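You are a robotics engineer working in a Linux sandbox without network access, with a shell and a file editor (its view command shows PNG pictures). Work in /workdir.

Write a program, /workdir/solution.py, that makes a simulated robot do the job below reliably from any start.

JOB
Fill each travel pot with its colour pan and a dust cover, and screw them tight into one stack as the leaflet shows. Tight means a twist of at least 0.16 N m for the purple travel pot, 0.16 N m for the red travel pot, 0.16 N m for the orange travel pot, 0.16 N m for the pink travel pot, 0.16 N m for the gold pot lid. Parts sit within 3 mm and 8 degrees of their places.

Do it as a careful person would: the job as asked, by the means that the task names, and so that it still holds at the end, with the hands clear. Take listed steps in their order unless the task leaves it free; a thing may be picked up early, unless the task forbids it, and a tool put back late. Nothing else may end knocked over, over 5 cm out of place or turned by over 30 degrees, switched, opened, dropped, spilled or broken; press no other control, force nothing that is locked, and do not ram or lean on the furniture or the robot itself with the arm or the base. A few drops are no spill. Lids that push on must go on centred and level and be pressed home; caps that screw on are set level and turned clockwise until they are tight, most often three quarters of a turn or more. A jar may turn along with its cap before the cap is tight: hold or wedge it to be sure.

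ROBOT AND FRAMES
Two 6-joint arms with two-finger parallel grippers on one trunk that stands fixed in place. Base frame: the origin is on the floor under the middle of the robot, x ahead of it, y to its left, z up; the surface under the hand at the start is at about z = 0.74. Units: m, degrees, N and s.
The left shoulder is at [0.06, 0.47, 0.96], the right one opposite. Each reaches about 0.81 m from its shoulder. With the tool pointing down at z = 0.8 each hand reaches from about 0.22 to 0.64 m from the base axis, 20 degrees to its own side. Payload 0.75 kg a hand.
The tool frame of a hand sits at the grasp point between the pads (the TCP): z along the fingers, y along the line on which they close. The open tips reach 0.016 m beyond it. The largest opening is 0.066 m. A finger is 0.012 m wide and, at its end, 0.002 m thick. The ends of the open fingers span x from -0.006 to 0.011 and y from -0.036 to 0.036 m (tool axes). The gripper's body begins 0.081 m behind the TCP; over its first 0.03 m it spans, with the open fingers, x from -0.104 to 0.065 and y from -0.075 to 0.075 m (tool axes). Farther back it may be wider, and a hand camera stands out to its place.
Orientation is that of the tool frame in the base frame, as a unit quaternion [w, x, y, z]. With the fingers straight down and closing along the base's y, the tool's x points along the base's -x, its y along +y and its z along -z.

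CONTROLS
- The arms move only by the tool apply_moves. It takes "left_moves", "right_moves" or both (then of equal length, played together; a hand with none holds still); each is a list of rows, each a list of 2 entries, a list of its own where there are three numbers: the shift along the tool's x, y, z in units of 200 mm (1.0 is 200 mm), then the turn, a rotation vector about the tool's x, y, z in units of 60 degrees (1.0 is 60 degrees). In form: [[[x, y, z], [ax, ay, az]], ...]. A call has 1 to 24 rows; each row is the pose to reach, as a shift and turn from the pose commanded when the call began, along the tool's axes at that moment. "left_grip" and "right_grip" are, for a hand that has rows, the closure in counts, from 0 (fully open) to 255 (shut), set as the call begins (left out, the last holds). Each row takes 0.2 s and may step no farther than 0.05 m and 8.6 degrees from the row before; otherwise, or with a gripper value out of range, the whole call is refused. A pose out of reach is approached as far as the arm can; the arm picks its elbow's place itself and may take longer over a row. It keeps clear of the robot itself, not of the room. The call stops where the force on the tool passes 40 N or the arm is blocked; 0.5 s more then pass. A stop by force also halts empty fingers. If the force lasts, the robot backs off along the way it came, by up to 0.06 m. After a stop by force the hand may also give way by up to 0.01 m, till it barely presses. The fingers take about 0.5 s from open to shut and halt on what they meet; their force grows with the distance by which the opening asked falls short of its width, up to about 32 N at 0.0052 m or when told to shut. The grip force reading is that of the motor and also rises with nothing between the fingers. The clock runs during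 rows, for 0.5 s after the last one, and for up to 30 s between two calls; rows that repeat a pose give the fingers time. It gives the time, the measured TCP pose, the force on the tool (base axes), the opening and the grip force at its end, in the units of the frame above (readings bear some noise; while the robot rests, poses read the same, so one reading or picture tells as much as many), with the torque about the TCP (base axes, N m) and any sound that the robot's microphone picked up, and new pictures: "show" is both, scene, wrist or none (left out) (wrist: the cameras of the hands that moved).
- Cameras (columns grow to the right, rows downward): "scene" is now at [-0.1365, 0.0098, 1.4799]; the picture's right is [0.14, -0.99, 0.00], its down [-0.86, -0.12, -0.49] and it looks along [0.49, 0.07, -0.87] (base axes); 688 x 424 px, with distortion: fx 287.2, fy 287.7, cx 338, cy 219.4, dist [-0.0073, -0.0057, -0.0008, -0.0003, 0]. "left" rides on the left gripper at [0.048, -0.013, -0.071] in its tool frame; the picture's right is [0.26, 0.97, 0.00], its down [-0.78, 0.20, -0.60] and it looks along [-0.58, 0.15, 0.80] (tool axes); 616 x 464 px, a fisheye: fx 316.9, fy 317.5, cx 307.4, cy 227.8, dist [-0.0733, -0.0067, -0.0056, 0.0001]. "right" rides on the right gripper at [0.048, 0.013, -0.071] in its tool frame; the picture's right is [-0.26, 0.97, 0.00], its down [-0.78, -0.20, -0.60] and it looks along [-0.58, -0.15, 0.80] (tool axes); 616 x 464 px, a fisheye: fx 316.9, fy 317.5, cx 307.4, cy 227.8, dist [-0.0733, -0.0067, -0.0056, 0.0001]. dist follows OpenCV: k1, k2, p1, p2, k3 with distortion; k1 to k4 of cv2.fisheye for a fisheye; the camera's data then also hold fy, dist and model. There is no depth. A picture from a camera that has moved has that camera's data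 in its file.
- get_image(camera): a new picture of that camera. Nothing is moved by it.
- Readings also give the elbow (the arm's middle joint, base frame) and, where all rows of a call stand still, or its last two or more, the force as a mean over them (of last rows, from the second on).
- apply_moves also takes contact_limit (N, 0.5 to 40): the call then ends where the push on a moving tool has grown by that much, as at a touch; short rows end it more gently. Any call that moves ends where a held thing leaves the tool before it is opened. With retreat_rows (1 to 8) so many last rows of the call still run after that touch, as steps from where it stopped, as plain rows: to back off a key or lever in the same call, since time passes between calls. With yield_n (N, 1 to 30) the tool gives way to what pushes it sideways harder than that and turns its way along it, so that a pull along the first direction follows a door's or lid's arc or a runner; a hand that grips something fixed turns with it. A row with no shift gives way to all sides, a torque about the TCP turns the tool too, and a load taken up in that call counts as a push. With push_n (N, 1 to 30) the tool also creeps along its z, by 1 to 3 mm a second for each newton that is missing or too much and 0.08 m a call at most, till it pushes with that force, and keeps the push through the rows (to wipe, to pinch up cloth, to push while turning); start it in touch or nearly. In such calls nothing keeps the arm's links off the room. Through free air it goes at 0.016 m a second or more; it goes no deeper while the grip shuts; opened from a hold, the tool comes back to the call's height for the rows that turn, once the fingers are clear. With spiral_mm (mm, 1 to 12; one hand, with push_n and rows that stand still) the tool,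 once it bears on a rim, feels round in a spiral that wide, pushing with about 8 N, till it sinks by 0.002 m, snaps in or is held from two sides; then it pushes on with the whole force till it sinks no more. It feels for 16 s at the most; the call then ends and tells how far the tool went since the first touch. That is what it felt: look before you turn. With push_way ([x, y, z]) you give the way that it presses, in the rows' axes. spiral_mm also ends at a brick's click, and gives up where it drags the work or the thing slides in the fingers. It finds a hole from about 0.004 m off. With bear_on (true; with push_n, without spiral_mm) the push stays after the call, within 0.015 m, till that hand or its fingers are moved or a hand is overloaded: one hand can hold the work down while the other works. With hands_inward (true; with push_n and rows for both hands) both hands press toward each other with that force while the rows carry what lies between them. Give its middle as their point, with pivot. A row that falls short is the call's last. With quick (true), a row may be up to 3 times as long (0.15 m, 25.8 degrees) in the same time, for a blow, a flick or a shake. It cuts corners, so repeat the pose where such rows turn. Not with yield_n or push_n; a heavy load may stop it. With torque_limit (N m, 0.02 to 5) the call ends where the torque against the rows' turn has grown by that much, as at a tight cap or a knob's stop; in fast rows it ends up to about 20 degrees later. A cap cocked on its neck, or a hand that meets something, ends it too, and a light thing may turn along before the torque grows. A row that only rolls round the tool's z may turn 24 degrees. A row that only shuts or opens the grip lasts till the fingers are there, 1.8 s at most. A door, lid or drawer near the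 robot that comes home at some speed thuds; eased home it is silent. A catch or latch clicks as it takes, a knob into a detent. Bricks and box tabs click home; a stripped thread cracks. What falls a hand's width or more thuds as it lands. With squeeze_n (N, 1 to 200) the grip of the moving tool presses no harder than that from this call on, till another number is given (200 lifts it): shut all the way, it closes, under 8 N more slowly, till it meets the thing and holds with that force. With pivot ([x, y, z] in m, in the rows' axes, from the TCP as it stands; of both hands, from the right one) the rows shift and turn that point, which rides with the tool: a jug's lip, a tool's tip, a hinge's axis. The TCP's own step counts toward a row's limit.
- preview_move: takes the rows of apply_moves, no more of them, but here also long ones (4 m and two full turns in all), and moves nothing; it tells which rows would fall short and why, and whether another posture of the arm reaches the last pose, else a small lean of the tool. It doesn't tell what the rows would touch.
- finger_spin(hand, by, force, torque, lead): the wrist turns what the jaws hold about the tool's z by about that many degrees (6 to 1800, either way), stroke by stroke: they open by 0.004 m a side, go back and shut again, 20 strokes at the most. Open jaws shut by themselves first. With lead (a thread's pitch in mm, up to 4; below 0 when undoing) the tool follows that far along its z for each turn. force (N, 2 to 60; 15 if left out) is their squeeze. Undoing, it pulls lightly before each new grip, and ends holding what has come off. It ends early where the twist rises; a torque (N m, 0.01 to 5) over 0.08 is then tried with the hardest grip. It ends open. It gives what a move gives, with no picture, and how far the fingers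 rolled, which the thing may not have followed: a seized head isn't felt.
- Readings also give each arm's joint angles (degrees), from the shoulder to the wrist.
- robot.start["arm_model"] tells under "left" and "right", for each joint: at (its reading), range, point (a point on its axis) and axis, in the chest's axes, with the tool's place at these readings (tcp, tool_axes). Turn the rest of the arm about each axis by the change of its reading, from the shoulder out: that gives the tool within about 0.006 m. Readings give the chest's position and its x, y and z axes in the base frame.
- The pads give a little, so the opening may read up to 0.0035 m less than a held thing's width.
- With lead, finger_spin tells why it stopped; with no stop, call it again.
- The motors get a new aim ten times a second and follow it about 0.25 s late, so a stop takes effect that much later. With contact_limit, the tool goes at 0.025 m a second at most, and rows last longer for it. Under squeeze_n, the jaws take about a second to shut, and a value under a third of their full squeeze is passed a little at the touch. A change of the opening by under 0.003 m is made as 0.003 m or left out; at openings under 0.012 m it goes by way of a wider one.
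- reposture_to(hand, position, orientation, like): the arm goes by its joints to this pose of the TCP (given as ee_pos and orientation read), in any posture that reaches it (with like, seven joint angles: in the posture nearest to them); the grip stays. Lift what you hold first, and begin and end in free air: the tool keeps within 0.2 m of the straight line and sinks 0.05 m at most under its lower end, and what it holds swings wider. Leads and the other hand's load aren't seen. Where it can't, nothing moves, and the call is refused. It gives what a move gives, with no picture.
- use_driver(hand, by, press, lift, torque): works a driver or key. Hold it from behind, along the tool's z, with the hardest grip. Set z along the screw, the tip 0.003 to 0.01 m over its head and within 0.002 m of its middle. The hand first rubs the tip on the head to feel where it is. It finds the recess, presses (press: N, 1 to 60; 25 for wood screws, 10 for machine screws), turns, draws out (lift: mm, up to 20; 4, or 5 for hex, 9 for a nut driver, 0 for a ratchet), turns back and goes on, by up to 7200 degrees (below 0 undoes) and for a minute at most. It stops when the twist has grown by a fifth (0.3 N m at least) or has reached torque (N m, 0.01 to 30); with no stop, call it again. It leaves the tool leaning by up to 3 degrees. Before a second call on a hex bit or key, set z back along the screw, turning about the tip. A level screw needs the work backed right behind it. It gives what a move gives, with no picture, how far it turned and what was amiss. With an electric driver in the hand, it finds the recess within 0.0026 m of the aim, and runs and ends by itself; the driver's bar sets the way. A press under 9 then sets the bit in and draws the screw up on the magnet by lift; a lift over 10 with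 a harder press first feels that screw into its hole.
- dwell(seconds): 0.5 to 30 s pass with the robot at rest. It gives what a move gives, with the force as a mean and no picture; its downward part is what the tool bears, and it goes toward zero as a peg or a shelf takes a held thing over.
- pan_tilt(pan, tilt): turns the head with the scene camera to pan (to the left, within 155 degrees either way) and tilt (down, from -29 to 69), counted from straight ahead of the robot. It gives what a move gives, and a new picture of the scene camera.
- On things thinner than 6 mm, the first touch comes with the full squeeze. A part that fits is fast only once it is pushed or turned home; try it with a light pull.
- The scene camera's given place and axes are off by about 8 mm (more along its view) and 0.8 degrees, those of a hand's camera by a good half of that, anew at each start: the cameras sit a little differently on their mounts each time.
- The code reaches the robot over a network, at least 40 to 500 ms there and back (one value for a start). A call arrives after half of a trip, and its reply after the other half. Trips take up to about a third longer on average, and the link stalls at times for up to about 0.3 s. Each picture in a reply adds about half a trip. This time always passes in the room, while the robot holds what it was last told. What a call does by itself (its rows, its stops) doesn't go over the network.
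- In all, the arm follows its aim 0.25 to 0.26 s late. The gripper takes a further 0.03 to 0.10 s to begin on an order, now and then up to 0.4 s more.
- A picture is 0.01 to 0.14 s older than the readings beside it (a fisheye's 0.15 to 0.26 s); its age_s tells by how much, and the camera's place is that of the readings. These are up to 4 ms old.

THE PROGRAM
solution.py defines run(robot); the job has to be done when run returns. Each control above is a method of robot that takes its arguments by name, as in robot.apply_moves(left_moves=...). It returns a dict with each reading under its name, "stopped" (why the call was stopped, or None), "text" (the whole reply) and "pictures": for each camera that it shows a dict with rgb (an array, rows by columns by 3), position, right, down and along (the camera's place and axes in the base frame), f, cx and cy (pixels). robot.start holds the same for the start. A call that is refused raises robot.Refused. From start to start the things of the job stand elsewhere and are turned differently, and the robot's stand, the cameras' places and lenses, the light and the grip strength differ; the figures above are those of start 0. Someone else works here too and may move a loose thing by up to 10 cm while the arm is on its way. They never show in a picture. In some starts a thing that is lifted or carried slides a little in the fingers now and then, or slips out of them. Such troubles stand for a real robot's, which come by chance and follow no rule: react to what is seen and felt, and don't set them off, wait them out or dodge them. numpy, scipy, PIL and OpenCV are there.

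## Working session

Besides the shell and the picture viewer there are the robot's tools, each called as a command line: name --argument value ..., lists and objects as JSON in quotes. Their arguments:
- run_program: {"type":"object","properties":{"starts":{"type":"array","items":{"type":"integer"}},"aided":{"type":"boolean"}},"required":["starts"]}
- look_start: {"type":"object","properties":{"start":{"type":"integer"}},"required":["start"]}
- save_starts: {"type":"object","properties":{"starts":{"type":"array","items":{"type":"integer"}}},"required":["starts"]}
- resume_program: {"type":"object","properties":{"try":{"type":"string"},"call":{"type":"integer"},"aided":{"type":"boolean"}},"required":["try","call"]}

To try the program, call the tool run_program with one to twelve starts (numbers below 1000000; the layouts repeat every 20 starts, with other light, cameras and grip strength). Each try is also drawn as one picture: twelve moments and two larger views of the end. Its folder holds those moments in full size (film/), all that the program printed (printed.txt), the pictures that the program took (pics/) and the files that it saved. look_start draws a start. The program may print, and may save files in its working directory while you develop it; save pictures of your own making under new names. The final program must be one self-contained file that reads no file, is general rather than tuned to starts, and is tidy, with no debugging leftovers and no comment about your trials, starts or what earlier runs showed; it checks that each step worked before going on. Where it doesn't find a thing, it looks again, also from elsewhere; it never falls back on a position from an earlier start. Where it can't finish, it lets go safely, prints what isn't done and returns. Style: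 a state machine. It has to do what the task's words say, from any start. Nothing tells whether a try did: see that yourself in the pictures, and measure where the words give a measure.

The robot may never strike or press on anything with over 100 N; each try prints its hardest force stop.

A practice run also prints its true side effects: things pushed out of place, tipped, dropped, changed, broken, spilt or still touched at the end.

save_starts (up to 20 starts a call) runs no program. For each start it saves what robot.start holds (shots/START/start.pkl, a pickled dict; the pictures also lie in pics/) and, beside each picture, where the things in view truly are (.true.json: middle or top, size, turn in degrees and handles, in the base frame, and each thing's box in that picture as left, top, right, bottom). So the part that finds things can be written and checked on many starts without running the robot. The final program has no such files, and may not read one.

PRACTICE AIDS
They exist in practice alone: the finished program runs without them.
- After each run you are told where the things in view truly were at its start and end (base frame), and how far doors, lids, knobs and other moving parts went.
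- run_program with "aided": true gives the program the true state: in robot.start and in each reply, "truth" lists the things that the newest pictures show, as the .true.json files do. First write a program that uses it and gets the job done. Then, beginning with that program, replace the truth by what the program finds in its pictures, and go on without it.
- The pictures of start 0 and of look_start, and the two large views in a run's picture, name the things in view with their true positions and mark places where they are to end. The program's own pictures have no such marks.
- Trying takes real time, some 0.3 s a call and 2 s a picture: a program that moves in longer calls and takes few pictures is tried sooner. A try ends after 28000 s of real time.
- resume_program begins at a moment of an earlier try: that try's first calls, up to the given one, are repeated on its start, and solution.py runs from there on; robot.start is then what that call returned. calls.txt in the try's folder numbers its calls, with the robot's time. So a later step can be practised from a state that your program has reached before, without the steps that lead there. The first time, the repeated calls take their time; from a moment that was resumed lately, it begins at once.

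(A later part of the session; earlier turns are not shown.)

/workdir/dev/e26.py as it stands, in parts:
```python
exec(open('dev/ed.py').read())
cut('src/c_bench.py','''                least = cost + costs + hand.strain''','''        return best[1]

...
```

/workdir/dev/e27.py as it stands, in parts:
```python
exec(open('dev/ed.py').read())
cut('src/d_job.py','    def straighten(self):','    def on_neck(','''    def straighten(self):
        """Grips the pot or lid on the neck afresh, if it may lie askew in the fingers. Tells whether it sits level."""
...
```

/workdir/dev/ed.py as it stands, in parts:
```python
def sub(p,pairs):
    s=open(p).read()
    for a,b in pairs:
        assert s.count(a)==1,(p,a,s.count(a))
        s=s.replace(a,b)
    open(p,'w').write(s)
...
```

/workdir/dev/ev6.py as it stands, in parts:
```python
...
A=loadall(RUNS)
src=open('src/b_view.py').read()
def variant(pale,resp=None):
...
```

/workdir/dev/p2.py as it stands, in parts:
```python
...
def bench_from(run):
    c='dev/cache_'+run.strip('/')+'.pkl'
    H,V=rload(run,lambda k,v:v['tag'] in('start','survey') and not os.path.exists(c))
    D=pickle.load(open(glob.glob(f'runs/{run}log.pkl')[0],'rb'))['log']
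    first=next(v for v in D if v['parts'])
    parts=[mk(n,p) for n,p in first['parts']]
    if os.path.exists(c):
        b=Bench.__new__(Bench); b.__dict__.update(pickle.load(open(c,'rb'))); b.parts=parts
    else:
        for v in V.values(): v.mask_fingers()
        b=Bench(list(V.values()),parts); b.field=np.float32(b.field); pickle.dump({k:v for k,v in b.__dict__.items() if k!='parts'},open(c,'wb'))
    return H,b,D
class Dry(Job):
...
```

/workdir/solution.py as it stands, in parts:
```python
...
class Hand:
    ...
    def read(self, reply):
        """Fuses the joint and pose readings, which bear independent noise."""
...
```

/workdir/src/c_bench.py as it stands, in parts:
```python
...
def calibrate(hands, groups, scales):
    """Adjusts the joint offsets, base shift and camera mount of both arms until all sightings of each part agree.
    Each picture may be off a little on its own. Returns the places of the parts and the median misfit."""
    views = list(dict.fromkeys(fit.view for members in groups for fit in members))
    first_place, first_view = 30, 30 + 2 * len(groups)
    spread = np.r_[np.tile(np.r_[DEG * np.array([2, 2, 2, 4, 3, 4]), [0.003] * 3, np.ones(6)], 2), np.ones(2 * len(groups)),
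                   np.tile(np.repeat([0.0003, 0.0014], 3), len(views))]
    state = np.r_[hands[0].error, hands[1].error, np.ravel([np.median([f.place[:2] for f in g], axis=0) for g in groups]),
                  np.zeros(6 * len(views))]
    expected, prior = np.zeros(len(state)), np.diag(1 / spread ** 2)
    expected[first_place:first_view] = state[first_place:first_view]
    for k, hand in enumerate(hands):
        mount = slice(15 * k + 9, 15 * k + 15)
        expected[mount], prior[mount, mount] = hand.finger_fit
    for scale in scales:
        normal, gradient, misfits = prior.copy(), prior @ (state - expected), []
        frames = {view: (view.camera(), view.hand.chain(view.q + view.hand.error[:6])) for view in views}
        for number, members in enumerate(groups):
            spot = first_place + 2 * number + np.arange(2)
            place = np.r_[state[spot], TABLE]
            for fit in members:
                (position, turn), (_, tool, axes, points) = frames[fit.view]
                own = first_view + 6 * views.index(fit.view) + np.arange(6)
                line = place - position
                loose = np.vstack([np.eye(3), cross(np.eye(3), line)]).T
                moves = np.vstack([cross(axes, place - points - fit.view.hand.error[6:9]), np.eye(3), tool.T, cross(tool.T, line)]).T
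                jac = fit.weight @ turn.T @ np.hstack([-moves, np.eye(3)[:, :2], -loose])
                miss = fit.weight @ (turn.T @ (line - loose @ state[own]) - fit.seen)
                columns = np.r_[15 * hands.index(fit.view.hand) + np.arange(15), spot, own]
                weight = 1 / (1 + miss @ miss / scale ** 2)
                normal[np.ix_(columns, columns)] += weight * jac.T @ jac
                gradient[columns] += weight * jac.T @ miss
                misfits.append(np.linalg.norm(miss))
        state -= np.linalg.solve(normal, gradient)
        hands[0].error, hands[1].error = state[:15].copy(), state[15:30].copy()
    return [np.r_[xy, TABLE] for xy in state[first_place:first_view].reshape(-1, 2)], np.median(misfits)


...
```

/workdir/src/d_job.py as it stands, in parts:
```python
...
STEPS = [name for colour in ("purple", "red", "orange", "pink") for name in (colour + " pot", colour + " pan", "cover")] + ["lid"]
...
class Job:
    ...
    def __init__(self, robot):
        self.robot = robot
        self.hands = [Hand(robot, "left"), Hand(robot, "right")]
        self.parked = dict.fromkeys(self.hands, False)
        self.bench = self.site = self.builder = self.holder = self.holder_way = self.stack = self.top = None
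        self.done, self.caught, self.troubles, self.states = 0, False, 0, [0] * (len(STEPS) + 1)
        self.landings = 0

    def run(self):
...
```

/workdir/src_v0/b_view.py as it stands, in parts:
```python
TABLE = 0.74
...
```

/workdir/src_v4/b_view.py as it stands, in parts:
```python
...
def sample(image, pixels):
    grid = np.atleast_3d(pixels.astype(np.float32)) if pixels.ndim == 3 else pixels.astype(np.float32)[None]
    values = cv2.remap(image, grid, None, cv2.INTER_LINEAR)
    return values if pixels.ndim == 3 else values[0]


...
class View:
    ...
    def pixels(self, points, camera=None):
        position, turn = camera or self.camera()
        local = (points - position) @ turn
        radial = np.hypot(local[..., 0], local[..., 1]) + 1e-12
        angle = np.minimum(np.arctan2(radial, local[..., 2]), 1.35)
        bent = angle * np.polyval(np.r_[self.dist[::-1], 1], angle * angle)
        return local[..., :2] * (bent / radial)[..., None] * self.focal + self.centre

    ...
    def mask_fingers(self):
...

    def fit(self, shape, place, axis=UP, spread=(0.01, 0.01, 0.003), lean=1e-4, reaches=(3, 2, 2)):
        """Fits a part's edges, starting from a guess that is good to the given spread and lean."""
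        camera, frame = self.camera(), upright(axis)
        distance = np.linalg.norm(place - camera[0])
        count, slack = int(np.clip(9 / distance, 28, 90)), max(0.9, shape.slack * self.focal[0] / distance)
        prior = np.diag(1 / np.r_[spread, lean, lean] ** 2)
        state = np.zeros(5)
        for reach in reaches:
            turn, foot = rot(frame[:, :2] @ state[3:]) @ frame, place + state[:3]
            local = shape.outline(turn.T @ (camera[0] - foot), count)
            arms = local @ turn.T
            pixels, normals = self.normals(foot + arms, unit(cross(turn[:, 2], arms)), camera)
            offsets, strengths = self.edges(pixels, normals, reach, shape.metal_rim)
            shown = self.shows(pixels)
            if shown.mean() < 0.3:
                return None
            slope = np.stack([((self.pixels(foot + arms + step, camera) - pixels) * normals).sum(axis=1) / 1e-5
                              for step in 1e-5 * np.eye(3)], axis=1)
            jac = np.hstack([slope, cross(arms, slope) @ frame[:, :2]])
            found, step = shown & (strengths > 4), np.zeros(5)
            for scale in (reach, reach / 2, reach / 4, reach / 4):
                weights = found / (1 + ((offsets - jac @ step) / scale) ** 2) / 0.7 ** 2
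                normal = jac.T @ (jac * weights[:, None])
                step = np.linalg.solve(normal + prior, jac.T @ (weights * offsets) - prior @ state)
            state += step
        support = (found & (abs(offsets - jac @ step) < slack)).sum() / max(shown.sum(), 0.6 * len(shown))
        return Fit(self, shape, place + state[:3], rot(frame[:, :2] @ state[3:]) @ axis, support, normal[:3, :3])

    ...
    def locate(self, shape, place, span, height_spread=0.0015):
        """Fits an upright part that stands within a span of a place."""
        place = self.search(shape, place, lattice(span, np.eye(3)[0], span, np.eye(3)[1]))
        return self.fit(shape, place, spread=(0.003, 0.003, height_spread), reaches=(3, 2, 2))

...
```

run_program --starts '[126,128,130,131,132,133,134,135]' --aided true

```text
start 126: the program ran to its end; ended at 929 s after 447 calls; force stops 0; side effects: none; picture: runs/027_start126/film.png
truly, at the start (base frame, m): black balm pot middle [0.349, 0.034, 0.756], turned 28.0 degrees; purple colour pan middle [0.422, -0.055, 0.745], turned 53.0 degrees; dust cover middle [0.412, -0.146, 0.745], turned -176.0 degrees; red colour pan middle [0.356, -0.055, 0.745], turned 4.0 degrees; dust cover middle [0.277, 0.115, 0.745], turned -16.0 degrees; orange colour pan middle [0.592, 0.071, 0.745], turned -89.0 degrees; dust cover middle [0.473, 0.087, 0.745], turned -162.0 degrees; pink colour pan middle [0.482, -0.168, 0.745], turned -116.0 degrees; dust cover middle [0.325, -0.136, 0.745], turned 107.0 degrees; purple travel pot middle [0.399, 0.143, 0.756], turned 86.0 degrees; red travel pot middle [0.497, 0.169, 0.756], turned -33.0 degrees; orange travel pot middle [0.31, 0.196, 0.756], turned -34.0 degrees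; pink travel pot middle [0.298, 0.29, 0.756], turned -95.0 degrees; gold pot lid middle [0.517, -0.013, 0.746], turned -142.0 degrees; micellar water bottle middle [0.328, -0.32, 0.791], turned -90.0 degrees; white bottle cap middle [0.398, -0.32, 0.749], turned -90.0 degrees
truly, at the end (base frame, m): black balm pot middle [0.367, 0.061, 0.756], turned -134.0 degrees; purple travel pot middle [0.367, 0.061, 0.781], turned -118.0 degrees; red travel pot middle [0.367, 0.061, 0.806], turned 128.0 degrees; orange travel pot middle [0.367, 0.061, 0.831], turned 143.0 degrees; pink travel pot middle [0.367, 0.061, 0.857], turned 98.0 degrees; gold pot lid middle [0.367, 0.061, 0.872], turned 139.0 degrees; micellar water bottle middle [0.328, -0.32, 0.791], turned -90.0 degrees; white bottle cap middle [0.398, -0.32, 0.749], turned -90.0 degrees; bamboo caddy middle [0.428, -0.475, 0.756], turned -90.0 degrees; cotton pad jar middle [0.478, -0.315, 0.773], turned -90.0 degrees; toss basket middle [0.508, 0.535, 0.768], turned -90.0 degrees; pink lip cream middle [0.463, 0.655, 0.773], turned -98.0 degrees; bamboo jar lid middle [0.568, -0.31, 0.747], turned -90.0 degrees; face brush middle [0.623, -0.41, 0.787], turned -90.0 degrees
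The stack is filled and tight.
done 13 calls 447 views 66 real 1235

start 128: the program ran to its end; ended at 900 s after 472 calls; force stops 0; side effects: none; picture: runs/027_start128/film.png
truly, at the start (base frame, m): black balm pot middle [0.41, -0.053, 0.756], turned 32.0 degrees; purple colour pan middle [0.423, -0.148, 0.745], turned 53.0 degrees; dust cover middle [0.547, -0.154, 0.745], turned 95.0 degrees; red colour pan middle [0.289, -0.237, 0.745], turned 3.0 degrees; dust cover middle [0.451, -0.262, 0.745], turned -98.0 degrees; orange colour pan middle [0.307, -0.036, 0.745], turned -106.0 degrees; dust cover middle [0.379, -0.283, 0.745], turned 93.0 degrees; pink colour pan middle [0.486, -0.073, 0.745], turned 67.0 degrees; dust cover middle [0.411, 0.044, 0.745], turned 12.0 degrees; purple travel pot middle [0.285, -0.123, 0.756], turned 97.0 degrees; red travel pot middle [0.576, 0.11, 0.756], turned 10.0 degrees; orange travel pot middle [0.453, 0.149, 0.756], turned -143.0 degrees; pink travel pot middle [0.573, -0.042, 0.756], turned -89.0 degrees; gold pot lid middle [0.3, 0.084, 0.746], turned 117.0 degrees; micellar water bottle middle [0.328, -0.37, 0.791], turned -90.0 degrees; cotton pad jar middle [0.478, -0.365, 0.773], turned -90.0 degrees
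truly, at the end (base frame, m): black balm pot middle [0.385, -0.147, 0.756], turned -40.0 degrees; purple travel pot middle [0.385, -0.147, 0.781], turned -11.0 degrees; red travel pot middle [0.385, -0.147, 0.806], turned -107.0 degrees; orange travel pot middle [0.385, -0.147, 0.831], turned 67.0 degrees; pink travel pot middle [0.385, -0.147, 0.857], turned -127.0 degrees; gold pot lid middle [0.385, -0.147, 0.872], turned 30.0 degrees; micellar water bottle middle [0.328, -0.37, 0.791], turned -90.0 degrees; white bottle cap middle [0.398, -0.37, 0.749], turned -90.0 degrees; cotton pad jar middle [0.478, -0.365, 0.773], turned -90.0 degrees; bamboo caddy middle [0.428, -0.525, 0.756], turned -90.0 degrees; toss basket middle [0.508, 0.485, 0.768], turned -90.0 degrees; pink lip cream middle [0.463, 0.605, 0.773], turned -98.0 degrees; bamboo jar lid middle [0.568, -0.36, 0.747], turned -90.0 degrees; purple lip cream middle [0.463, 0.67, 0.773], turned -88.0 degrees; face brush middle [0.623, -0.46, 0.787], turned -90.0 degrees
The stack is filled and tight.
done 13 calls 472 views 64 real 1254

start 130: the program ran to its end; ended at 1008 s after 512 calls; force stops 0; side effects: none; picture: runs/027_start130/film.png
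truly, at the start (base frame, m): black balm pot middle [0.459, 0.011, 0.756], turned -76.0 degrees; purple colour pan middle [0.555, 0.026, 0.745], turned 1.0 degrees; dust cover middle [0.515, -0.316, 0.745], turned 55.0 degrees; red colour pan middle [0.543, -0.055, 0.745], turned -125.0 degrees; dust cover middle [0.317, -0.257, 0.745], turned -105.0 degrees; orange colour pan middle [0.545, -0.136, 0.745], turned -149.0 degrees; dust cover middle [0.307, -0.054, 0.745], turned -28.0 degrees; pink colour pan middle [0.501, -0.197, 0.745], turned -77.0 degrees; dust cover middle [0.408, -0.067, 0.745], turned -131.0 degrees; purple travel pot middle [0.339, 0.121, 0.756], turned 132.0 degrees; red travel pot middle [0.472, 0.184, 0.756], turned 100.0 degrees; orange travel pot middle [0.401, -0.178, 0.756], turned 65.0 degrees; pink travel pot middle [0.629, 0.167, 0.756], turned 179.0 degrees; gold pot lid middle [0.308, -0.161, 0.746], turned -50.0 degrees; toss basket middle [0.508, 0.435, 0.768], turned -90.0 degrees; pink lip cream middle [0.463, 0.555, 0.773], turned -98.0 degrees
truly, at the end (base frame, m): black balm pot middle [0.429, -0.058, 0.756], turned -20.0 degrees; dust cover middle [0.43, -0.058, 0.867], turned -39.0 degrees; pink colour pan middle [0.43, -0.057, 0.856], turned -61.0 degrees; purple travel pot middle [0.429, -0.058, 0.781], turned 163.0 degrees; red travel pot middle [0.429, -0.058, 0.806], turned 130.0 degrees; orange travel pot middle [0.429, -0.058, 0.831], turned 158.0 degrees; pink travel pot middle [0.429, -0.058, 0.857], turned -111.0 degrees; gold pot lid middle [0.429, -0.058, 0.872], turned -142.0 degrees; micellar water bottle middle [0.328, -0.42, 0.791], turned -90.0 degrees; white bottle cap middle [0.398, -0.42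, 0.749], turned -90.0 degrees; cotton pad jar middle [0.478, -0.415, 0.773], turned -90.0 degrees; toss basket middle [0.508, 0.435, 0.768], turned -90.0 degrees; pink lip cream middle [0.463, 0.555, 0.773], turned -98.0 degrees; bamboo caddy middle [0.428, -0.575, 0.756], turned -90.0 degrees; purple lip cream middle [0.463, 0.62, 0.773], turned -88.0 degrees; brown lip cream middle [0.538, 0.555, 0.789], turned -83.0 degrees
Trouble after 0 of 13 steps: the black pot is not where it was
The stack is filled and tight.
done 13 calls 512 views 79 real 1336

start 131: the program ran to its end; ended at 957 s after 446 calls; force stops 0; side effects: none; picture: runs/027_start131/film.png
truly, at the start (base frame, m): black balm pot middle [0.611, -0.08, 0.756], turned 53.0 degrees; purple colour pan middle [0.447, -0.147, 0.745], turned -80.0 degrees; dust cover middle [0.595, 0.043, 0.745], turned 125.0 degrees; red colour pan middle [0.489, 0.054, 0.745], turned -95.0 degrees; dust cover middle [0.454, -0.214, 0.745], turned -136.0 degrees; orange colour pan middle [0.334, -0.081, 0.745], turned 141.0 degrees; dust cover middle [0.589, -0.186, 0.745], turned 27.0 degrees; pink colour pan middle [0.352, -0.273, 0.745], turned 73.0 degrees; dust cover middle [0.559, -0.268, 0.745], turned -178.0 degrees; purple travel pot middle [0.477, -0.301, 0.756], turned -169.0 degrees; red travel pot middle [0.393, 0.031, 0.756], turned -12.0 degrees; orange travel pot middle [0.477, -0.029, 0.756], turned -83.0 degrees; pink travel pot middle [0.373, 0.14, 0.756], turned -65.0 degrees; gold pot lid middle [0.472, 0.128, 0.746], turned 81.0 degrees; micellar water bottle middle [0.378, -0.42, 0.791], turned -90.0 degrees; white bottle cap middle [0.448, -0.42, 0.749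], turned -90.0 degrees
truly, at the end (base frame, m): black balm pot middle [0.341, -0.191, 0.756], turned 12.0 degrees; purple travel pot middle [0.341, -0.191, 0.781], turned 153.0 degrees; red travel pot middle [0.341, -0.191, 0.806], turned -91.0 degrees; orange travel pot middle [0.341, -0.191, 0.831], turned -138.0 degrees; pink travel pot middle [0.341, -0.191, 0.857], turned -141.0 degrees; gold pot lid middle [0.341, -0.191, 0.872], turned 6.0 degrees; micellar water bottle middle [0.378, -0.42, 0.791], turned -90.0 degrees; white bottle cap middle [0.448, -0.42, 0.749], turned -90.0 degrees; cotton pad jar middle [0.528, -0.415, 0.773], turned -90.0 degrees; pink lip cream middle [0.513, 0.555, 0.773], turned -98.0 degrees; toss basket middle [0.558, 0.435, 0.768], turned -90.0 degrees; bamboo caddy middle [0.478, -0.575, 0.756], turned -90.0 degrees; brown lip cream middle [0.588, 0.555, 0.789], turned -83.0 degrees
The stack is filled and tight.
done 13 calls 446 views 71 real 1337

start 132: the program ran to its end; ended at 876 s after 458 calls; force stops 0; side effects: none; picture: runs/027_start132/film.png
truly, at the start (base frame, m): black balm pot middle [0.391, -0.158, 0.756], turned 6.0 degrees; purple colour pan middle [0.532, -0.006, 0.745], turned 137.0 degrees; dust cover middle [0.353, 0.181, 0.745], turned -87.0 degrees; red colour pan middle [0.392, 0.083, 0.745], turned 68.0 degrees; dust cover middle [0.587, -0.099, 0.745], turned -171.0 degrees; orange colour pan middle [0.29, -0.079, 0.745], turned 167.0 degrees; dust cover middle [0.523, -0.11, 0.745], turned -81.0 degrees; pink colour pan middle [0.312, 0.09, 0.745], turned -36.0 degrees; dust cover middle [0.384, -0.068, 0.745], turned 23.0 degrees; purple travel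 pot middle [0.559, 0.233, 0.756], turned 59.0 degrees; red travel pot middle [0.467, 0.082, 0.756], turned -125.0 degrees; orange travel pot middle [0.424, 0.231, 0.756], turned -162.0 degrees; pink travel pot middle [0.3, 0.268, 0.756], turned -179.0 degrees; gold pot lid middle [0.418, 0.345, 0.746], turned 141.0 degrees; micellar water bottle middle [0.328, -0.27, 0.791], turned -90.0 degrees; white bottle cap middle [0.398, -0.27, 0.749], turned -90.0 degrees
truly, at the end (base frame, m): black balm pot middle [0.354, 0.179, 0.756], turned -6.0 degrees; purple travel pot middle [0.354, 0.179, 0.781], turned -91.0 degrees; red travel pot middle [0.354, 0.179, 0.806], turned 117.0 degrees; orange travel pot middle [0.354, 0.179, 0.831], turned 47.0 degrees; pink travel pot middle [0.354, 0.179, 0.857], turned 51.0 degrees; gold pot lid middle [0.354, 0.179, 0.872], turned 15.0 degrees; micellar water bottle middle [0.328, -0.27, 0.791], turned -90.0 degrees; white bottle cap middle [0.398, -0.27, 0.749], turned -90.0 degrees; bamboo caddy middle [0.428, -0.425, 0.756], turned -90.0 degrees; cotton pad jar middle [0.478, -0.265, 0.773], turned -90.0 degrees; toss basket middle [0.508, 0.585, 0.768], turned -90.0 degrees; bamboo jar lid middle [0.568, -0.26, 0.747], turned -90.0 degrees; face brush middle [0.623, -0.36, 0.787], turned -90.0 degrees; pink lip cream middle [0.463, 0.705, 0.773], turned -98.0 degrees
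The stack is filled and tight.
done 13 calls 458 views 63 real 1250

start 133: the program ran to its end; ended at 907 s after 477 calls; force stops 0; side effects: none; picture: runs/027_start133/film.png
truly, at the start (base frame, m): black balm pot middle [0.55, -0.209, 0.756], turned -29.0 degrees; purple colour pan middle [0.289, -0.193, 0.745], turned -6.0 degrees; dust cover middle [0.302, -0.258, 0.745], turned -85.0 degrees; red colour pan middle [0.294, -0.096, 0.745], turned -43.0 degrees; dust cover middle [0.384, -0.21, 0.745], turned 122.0 degrees; orange colour pan middle [0.569, -0.308, 0.745], turned -165.0 degrees; dust cover middle [0.394, 0.055, 0.745], turned 50.0 degrees; pink colour pan middle [0.595, 0.095, 0.745], turned -143.0 degrees; dust cover middle [0.452, -0.167, 0.745], turned -48.0 degrees; purple travel pot middle [0.325, 0.137, 0.756], turned 159.0 degrees; red travel pot middle [0.481, 0.087, 0.756], turned 7.0 degrees; orange travel pot middle [0.589, 0.0, 0.756], turned -92.0 degrees; pink travel pot middle [0.407, -0.021, 0.756], turned 54.0 degrees; gold pot lid middle [0.59, -0.1, 0.746], turned 154.0 degrees; micellar water bottle middle [0.328, -0.47, 0.791], turned -90.0 degrees; white bottle cap middle [0.398, -0.47, 0.749], turned -90.0 degrees
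truly, at the end (base frame, m): black balm pot middle [0.373, -0.043, 0.756], turned 151.0 degrees; dust cover middle [0.373, -0.042, 0.867], turned -35.0 degrees; purple travel pot middle [0.373, -0.043, 0.781], turned -109.0 degrees; red travel pot middle [0.373, -0.043, 0.806], turned -167.0 degrees; orange travel pot middle [0.373, -0.043, 0.831], turned 119.0 degrees; pink travel pot middle [0.373, -0.043, 0.857], turned -156.0 degrees; gold pot lid middle [0.373, -0.043, 0.872], turned 2.0 degrees; micellar water bottle middle [0.328, -0.47, 0.791], turned -90.0 degrees; white bottle cap middle [0.398, -0.47, 0.749], turned -90.0 degrees; cotton pad jar middle [0.478, -0.465, 0.773], turned -90.0 degrees; pink lip cream middle [0.463, 0.505, 0.773], turned -98.0 degrees; toss basket middle [0.508, 0.385, 0.768], turned -90.0 degrees; purple lip cream middle [0.463, 0.57, 0.773], turned -88.0 degrees; brown lip cream middle [0.538, 0.505, 0.789], turned -83.0 degrees; orange lip cream middle [0.538, 0.57, 0.789], turned -93.0 degrees; bamboo caddy middle [0.428, -0.625, 0.756], turned -90.0 degrees
The stack is filled and tight.
done 13 calls 477 views 70 real 1330

start 134: the program ran to its end; ended at 990 s after 491 calls; force stops 0; side effects: none; picture: runs/027_start134/film.png
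truly, at the start (base frame, m): black balm pot middle [0.508, -0.052, 0.756], turned -179.0 degrees; purple colour pan middle [0.446, -0.124, 0.745], turned 118.0 degrees; dust cover middle [0.348, -0.264, 0.745], turned -99.0 degrees; red colour pan middle [0.592, -0.276, 0.745], turned -48.0 degrees; dust cover middle [0.617, -0.11, 0.745], turned -67.0 degrees; orange colour pan middle [0.474, -0.261, 0.745], turned -175.0 degrees; dust cover middle [0.486, 0.023, 0.745], turned 169.0 degrees; pink colour pan middle [0.413, -0.063, 0.745], turned -80.0 degrees; dust cover middle [0.391, 0.027, 0.745], turned -55.0 degrees; purple travel pot middle [0.543, -0.167, 0.756], turned 76.0 degrees; red travel pot middle [0.61, 0.086, 0.756], turned -77.0 degrees; orange travel pot middle [0.513, 0.133, 0.756], turned -46.0 degrees; pink travel pot middle [0.375, 0.111, 0.756], turned -66.0 degrees; gold pot lid middle [0.6, 0.01, 0.746], turned 6.0 degrees; micellar water bottle middle [0.378, -0.42, 0.791], turned -90.0 degrees; white bottle cap middle [0.448, -0.42, 0.749], turned -90.0 degrees
truly, at the end (base frame, m): black balm pot middle [0.35, -0.161, 0.756], turned 135.0 degrees; purple travel pot middle [0.35, -0.161, 0.781], turned 11.0 degrees; red travel pot middle [0.35, -0.161, 0.806], turned 173.0 degrees; orange travel pot middle [0.35, -0.161, 0.831], turned -143.0 degrees; pink travel pot middle [0.35, -0.161, 0.857], turned -142.0 degrees; gold pot lid middle [0.35, -0.161, 0.872], turned -49.0 degrees; micellar water bottle middle [0.378, -0.42, 0.791], turned -90.0 degrees; white bottle cap middle [0.448, -0.42, 0.749], turned -90.0 degrees; cotton pad jar middle [0.528, -0.415, 0.773], turned -90.0 degrees; pink lip cream middle [0.513, 0.555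, 0.773], turned -98.0 degrees; toss basket middle [0.558, 0.435, 0.768], turned -90.0 degrees; bamboo caddy middle [0.478, -0.575, 0.756], turned -90.0 degrees; purple lip cream middle [0.513, 0.62, 0.773], turned -88.0 degrees; brown lip cream middle [0.588, 0.555, 0.789], turned -83.0 degrees
Trouble after 7 of 13 steps: the orange pan is not where it was
The stack is filled and tight.
done 13 calls 491 views 78 real 1317

start 135: the program ran to its end; ended at 930 s after 445 calls; force stops 0; side effects: none; picture: runs/027_start135/film.png
truly, at the start (base frame, m): black balm pot middle [0.503, -0.09, 0.756], turned 146.0 degrees; purple colour pan middle [0.587, -0.074, 0.745], turned -172.0 degrees; dust cover middle [0.457, -0.188, 0.745], turned 161.0 degrees; red colour pan middle [0.409, -0.046, 0.745], turned -2.0 degrees; dust cover middle [0.546, -0.21, 0.745], turned 127.0 degrees; orange colour pan middle [0.408, -0.311, 0.745], turned -87.0 degrees; dust cover middle [0.405, 0.084, 0.745], turned -2.0 degrees; pink colour pan middle [0.314, -0.295, 0.745], turned -168.0 degrees; dust cover middle [0.312, -0.193, 0.745], turned 133.0 degrees; purple travel pot middle [0.34, 0.064, 0.756], turned -102.0 degrees; red travel pot middle [0.298, 0.146, 0.756], turned -131.0 degrees; orange travel pot middle [0.481, 0.139, 0.756], turned -95.0 degrees; pink travel pot middle [0.485, 0.032, 0.756], turned 61.0 degrees; gold pot lid middle [0.29, -0.029, 0.746], turned 16.0 degrees; micellar water bottle middle [0.328, -0.42, 0.791], turned -90.0 degrees; white bottle cap middle [0.398, -0.42, 0.749], turned -90.0 degrees
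truly, at the end (base frame, m): black balm pot middle [0.328, -0.194, 0.756], turned 110.0 degrees; dust cover middle [0.327, -0.193, 0.867], turned -30.0 degrees; purple travel pot middle [0.328, -0.194, 0.781], turned -167.0 degrees; red travel pot middle [0.328, -0.194, 0.806], turned 136.0 degrees; orange travel pot middle [0.328, -0.194, 0.831], turned 173.0 degrees; pink travel pot middle [0.328, -0.194, 0.857], turned -4.0 degrees; gold pot lid middle [0.328, -0.194, 0.872], turned -36.0 degrees; micellar water bottle middle [0.328, -0.42, 0.791], turned -90.0 degrees; white bottle cap middle [0.398, -0.42, 0.749], turned -90.0 degrees; cotton pad jar middle [0.478, -0.415, 0.773], turned -90.0 degrees; toss basket middle [0.508, 0.435, 0.768], turned -90.0 degrees; pink lip cream middle [0.463, 0.555, 0.773], turned -98.0 degrees; bamboo caddy middle [0.428, -0.575, 0.756], turned -90.0 degrees; brown lip cream middle [0.538, 0.555, 0.789], turned -83.0 degrees; bamboo jar lid middle [0.568, -0.41, 0.747], turned -90.0 degrees
The stack is filled and tight.
done 13 calls 445 views 71 real 1249
```

```bash
cd /workdir; python3 dev/sum.py 027 "SET_ON12|RUN_DOWN12|TRY_|STRAIGHTEN12|STRAIGHTEN. held|TIGHTEN12|TROUBLE|RECOVER|FREE|REVIEW|INSPECT12" | cut -c1-200
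```

```text
== runs/027_start126/trace.txt
SET_ON12 held0.94 d(-0.2,-0.1) a(-0.4,0.0) top0.92(-0.1,0.2,-1.6)
STRAIGHTEN12 held0.90 d(-0.1,-1.1) a(-0.3,1.4)
RUN_DOWN12 R0.8
TIGHTEN12 | 0.6 0.5 0.8 0.9 0.9 0.5 0.6 0.5 0.7 0.8 1.0 0.9 0.7 0.7 0.5 0.6 | 2.3 2.4 2.7 3.4
INSPECT12 top0.81(4.0,2.6,-1.9)
== runs/027_start128/trace.txt
SET_ON12 held0.99 d(-1.3,1.2) a(-0.3,-0.3) top0.98(0.3,0.3,-1.0)
STRAIGHTEN12 held0.97 d(-0.3,0.3) a(0.0,-0.9)
RUN_DOWN12 R0.9
TIGHTEN12 | 0.9 0.8 0.8 0.7 1.1 1.1 1.0 0.9 0.8 0.8 0.8 1.0 1.9 2.4 2.5 3.7
INSPECT12 top0.98(-1.1,0.7,-2.5)
== runs/027_start130/trace.txt
PICK0 left black pot TROUBLE the black pot is not where it was
RECOVER0
FREE0 left
SET_ON12 held0.96 d(-1.1,-0.7) a(-0.4,0.2) top0.98(-0.2,-0.1,-1.1)
TRY_THREAD12 top0.95(-0.3,0.1,-1.4)
SET_ON12 held0.96 d(0.0,-0.0) a(0.0,0.2) top0.98(0.6,0.2,-0.5)
STRAIGHTEN12 held0.97 d(-0.9,-0.3) a(-0.0,0.5)
RUN_DOWN12 R0.4
TIGHTEN12 | 0.4 0.5 0.5 0.6 0.7 0.9 0.9 0.6 0.3 0.4 0.5 0.6 0.8 1.2 2.5 4.8
INSPECT12 top0.91(7.1,-2.6,-2.4)
== runs/027_start131/trace.txt
STRAIGHTEN3 held0.97 d(1.4,-1.0) a(0.6,0.3)
SET_ON12 held0.92 d(-0.3,-0.8) a(-1.0,-0.4) top0.96(-0.8,-0.2,-0.6)
TRY_THREAD12 top0.93(0.4,0.1,-0.5)
SET_ON12 held0.87 d(-0.0,-0.2) a(0.5,-0.2) top0.98(-0.0,-0.3,-0.0)
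STRAIGHTEN12 held0.95 d(-1.8,1.1) a(3.1,-0.4)
RUN_DOWN12 R0.7
TIGHTEN12 | 0.2 0.3 -0.0 -0.0 0.6 0.4 0.5 0.5 0.5 0.7 0.5 1.5 1.7 2.1 2.0 4.3
INSPECT12 top0.81(1.5,0.1,-1.8)
== runs/027_start132/trace.txt
TRY_THREAD6 NOTE find_top failed
SET_ON12 held0.95 d(-0.1,0.4) a(0.1,-0.8) top0.87(-0.1,0.4,-0.2)
STRAIGHTEN12 held0.91 d(-1.1,1.6) a(1.0,-1.9)
RUN_DOWN12 R0.5
TIGHTEN12 | 0.5 0.5 0.3 0.9 0.4 0.8 0.7 0.4 0.5 0.6 0.8 0.6 0.7 1.2 2.3 2.1 | 5.9
INSPECT12 top1.00(3.6,1.6,-2.1)
== runs/027_start133/trace.txt
TRY_THREAD9 top1.00(-4.6,1.6,-0.1)
SET_ON12 held1.00 d(-0.7,-0.5) a(0.1,-0.8) top0.98(-0.3,-0.2,-0.3)
STRAIGHTEN12 held0.94 d(-0.3,-1.4) a(-1.6,-0.1)
RUN_DOWN12 R0.6
TIGHTEN12 | 0.4 0.9 0.2 0.7 0.6 0.5 0.4 0.5 0.9 0.2 0.3 0.5 0.4 0.7 0.8 0.5 | 1.2 2.3 2.2 3.1 2.1 2.7 2.6 3.3
INSPECT12 top0.98(-1.8,3.5,-0.9)
== runs/027_start134/trace.txt
PICK7 right orange pan TROUBLE the orange pan is not where it was
RECOVER7
FREE7 right
REVIEW7 top0.92(-0.0,1.0,-0.5) NOTE find_filling failed NOTE find_stray failed
SET_ON12 held0.93 d(-1.8,0.5) a(0.6,-1.2) top1.00(-0.9,-1.4,-1.3)
STRAIGHTEN12 held0.92 d(-0.0,0.4) a(-2.6,1.1)
RUN_DOWN12 R0.3
TIGHTEN12 | 1.0 0.8 0.6 0.5 0.2 0.5 0.8 0.5 0.5 0.7 0.8 1.2 3.8
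INSPECT12 top0.90(-2.7,-1.9,-2.1)
== runs/027_start135/trace.txt
SET_ON12 held0.99 d(-2.6,1.2) a(3.1,0.7) top1.00(-0.5,-0.4,-0.6)
STRAIGHTEN12 held0.92 d(3.2,1.6) a(8.1,-3.1)
TRY_THREAD12 top1.00(0.6,-2.0,-0.8)
SET_ON12 held0.93 d(-0.1,1.7) a(-0.0,-1.3) top1.00(0.3,-0.3,-0.5)
STRAIGHTEN12 held1.00 d(-0.3,0.7) a(0.6,-0.1)
RUN_DOWN12 R0.5
TIGHTEN12 | 0.4 0.3 0.2 0.3 0.3 0.5 0.3 0.3 0.5 0.3 0.7 2.1 2.1 2.7 4.3
INSPECT12 top0.93(-0.9,-4.7,-2.2)
```

```bash
cd /workdir && cat > dev/e28.py <<'EOF'
exec(open('dev/ed.py').read())
sub('src/b_view.py',[("""        v.mask_fingers()
    return np.median(abs(offsets - jac @ step))
""","""        v.mask_fingers()
"""),
("""    grid = np.atleast_3d(pixels.astype(np.float32)) if pixels.ndim == 3 else pixels.astype(np.float32)[None]
    values = cv2.remap(image, grid, None, cv2.INTER_LINEAR)
    return values if pixels.ndim == 3 else values[0]
""","""    if pixels.ndim == 2:
        return sample(image, pixels[None])[0]
    return cv2.remap(image, pixels.astype(np.float32), None, cv2.INTER_LINEAR)
"""),
("place, spread=(0.003, 0.003, height_spread), reaches=(3, 2, 2))","place, spread=(0.003, 0.003, height_spread))"),
("lean=1e-4, reaches=(3, 2, 2)):","lean=1e-4):"),
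("        for reach in reaches:\n","        for reach in (3, 2, 2):\n"),
])
sub('src/c_bench.py',[
("Each picture may be off a little on its own. Returns the places of the parts and the median misfit.","Each picture may be off a little on its own."),
("normal, gradient, misfits = prior.copy(), prior @ (state - expected), []","normal, gradient = prior.copy(), prior @ (state - expected)"),
("                misfits.append(np.linalg.norm(miss))\n",""),
("    return [np.r_[xy, TABLE] for xy in state[first_place:first_view].reshape(-1, 2)], np.median(misfits)\n",""),
])
sub('src/d_job.py',[
("""        self.done, self.caught, self.troubles, self.states = 0, False, 0, [0] * (len(STEPS) + 1)
        self.landings = 0
""","""        self.done = self.troubles = self.landings = 0
        self.caught, self.states = False, [0] * (len(STEPS) + 1)
"""),
])
EOF
python3 dev/e28.py; grep -n "reaches=" src/*.py dev/hook.py; ./mk.sh; python3 -m pyflakes solution.py 2>&1 | head; awk 'length>140' solution.py | wc -l; ./mk.sh dev/hook.py; python3 dev/p2.py 025_start3/
```

```text
1408 solution.py
python3.13: No module named pyflakes
3
1487 solution.py
 right [450 -89] moves 4 4s r:black pot@0/0->[450 -89] H0.84 r:red pot@0/39->[ 560 -269] H0.84 l:orange pot@0/21->[330 -99] H0.84 H0.825 l:lid@0/27->[350   0] H0.85
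```

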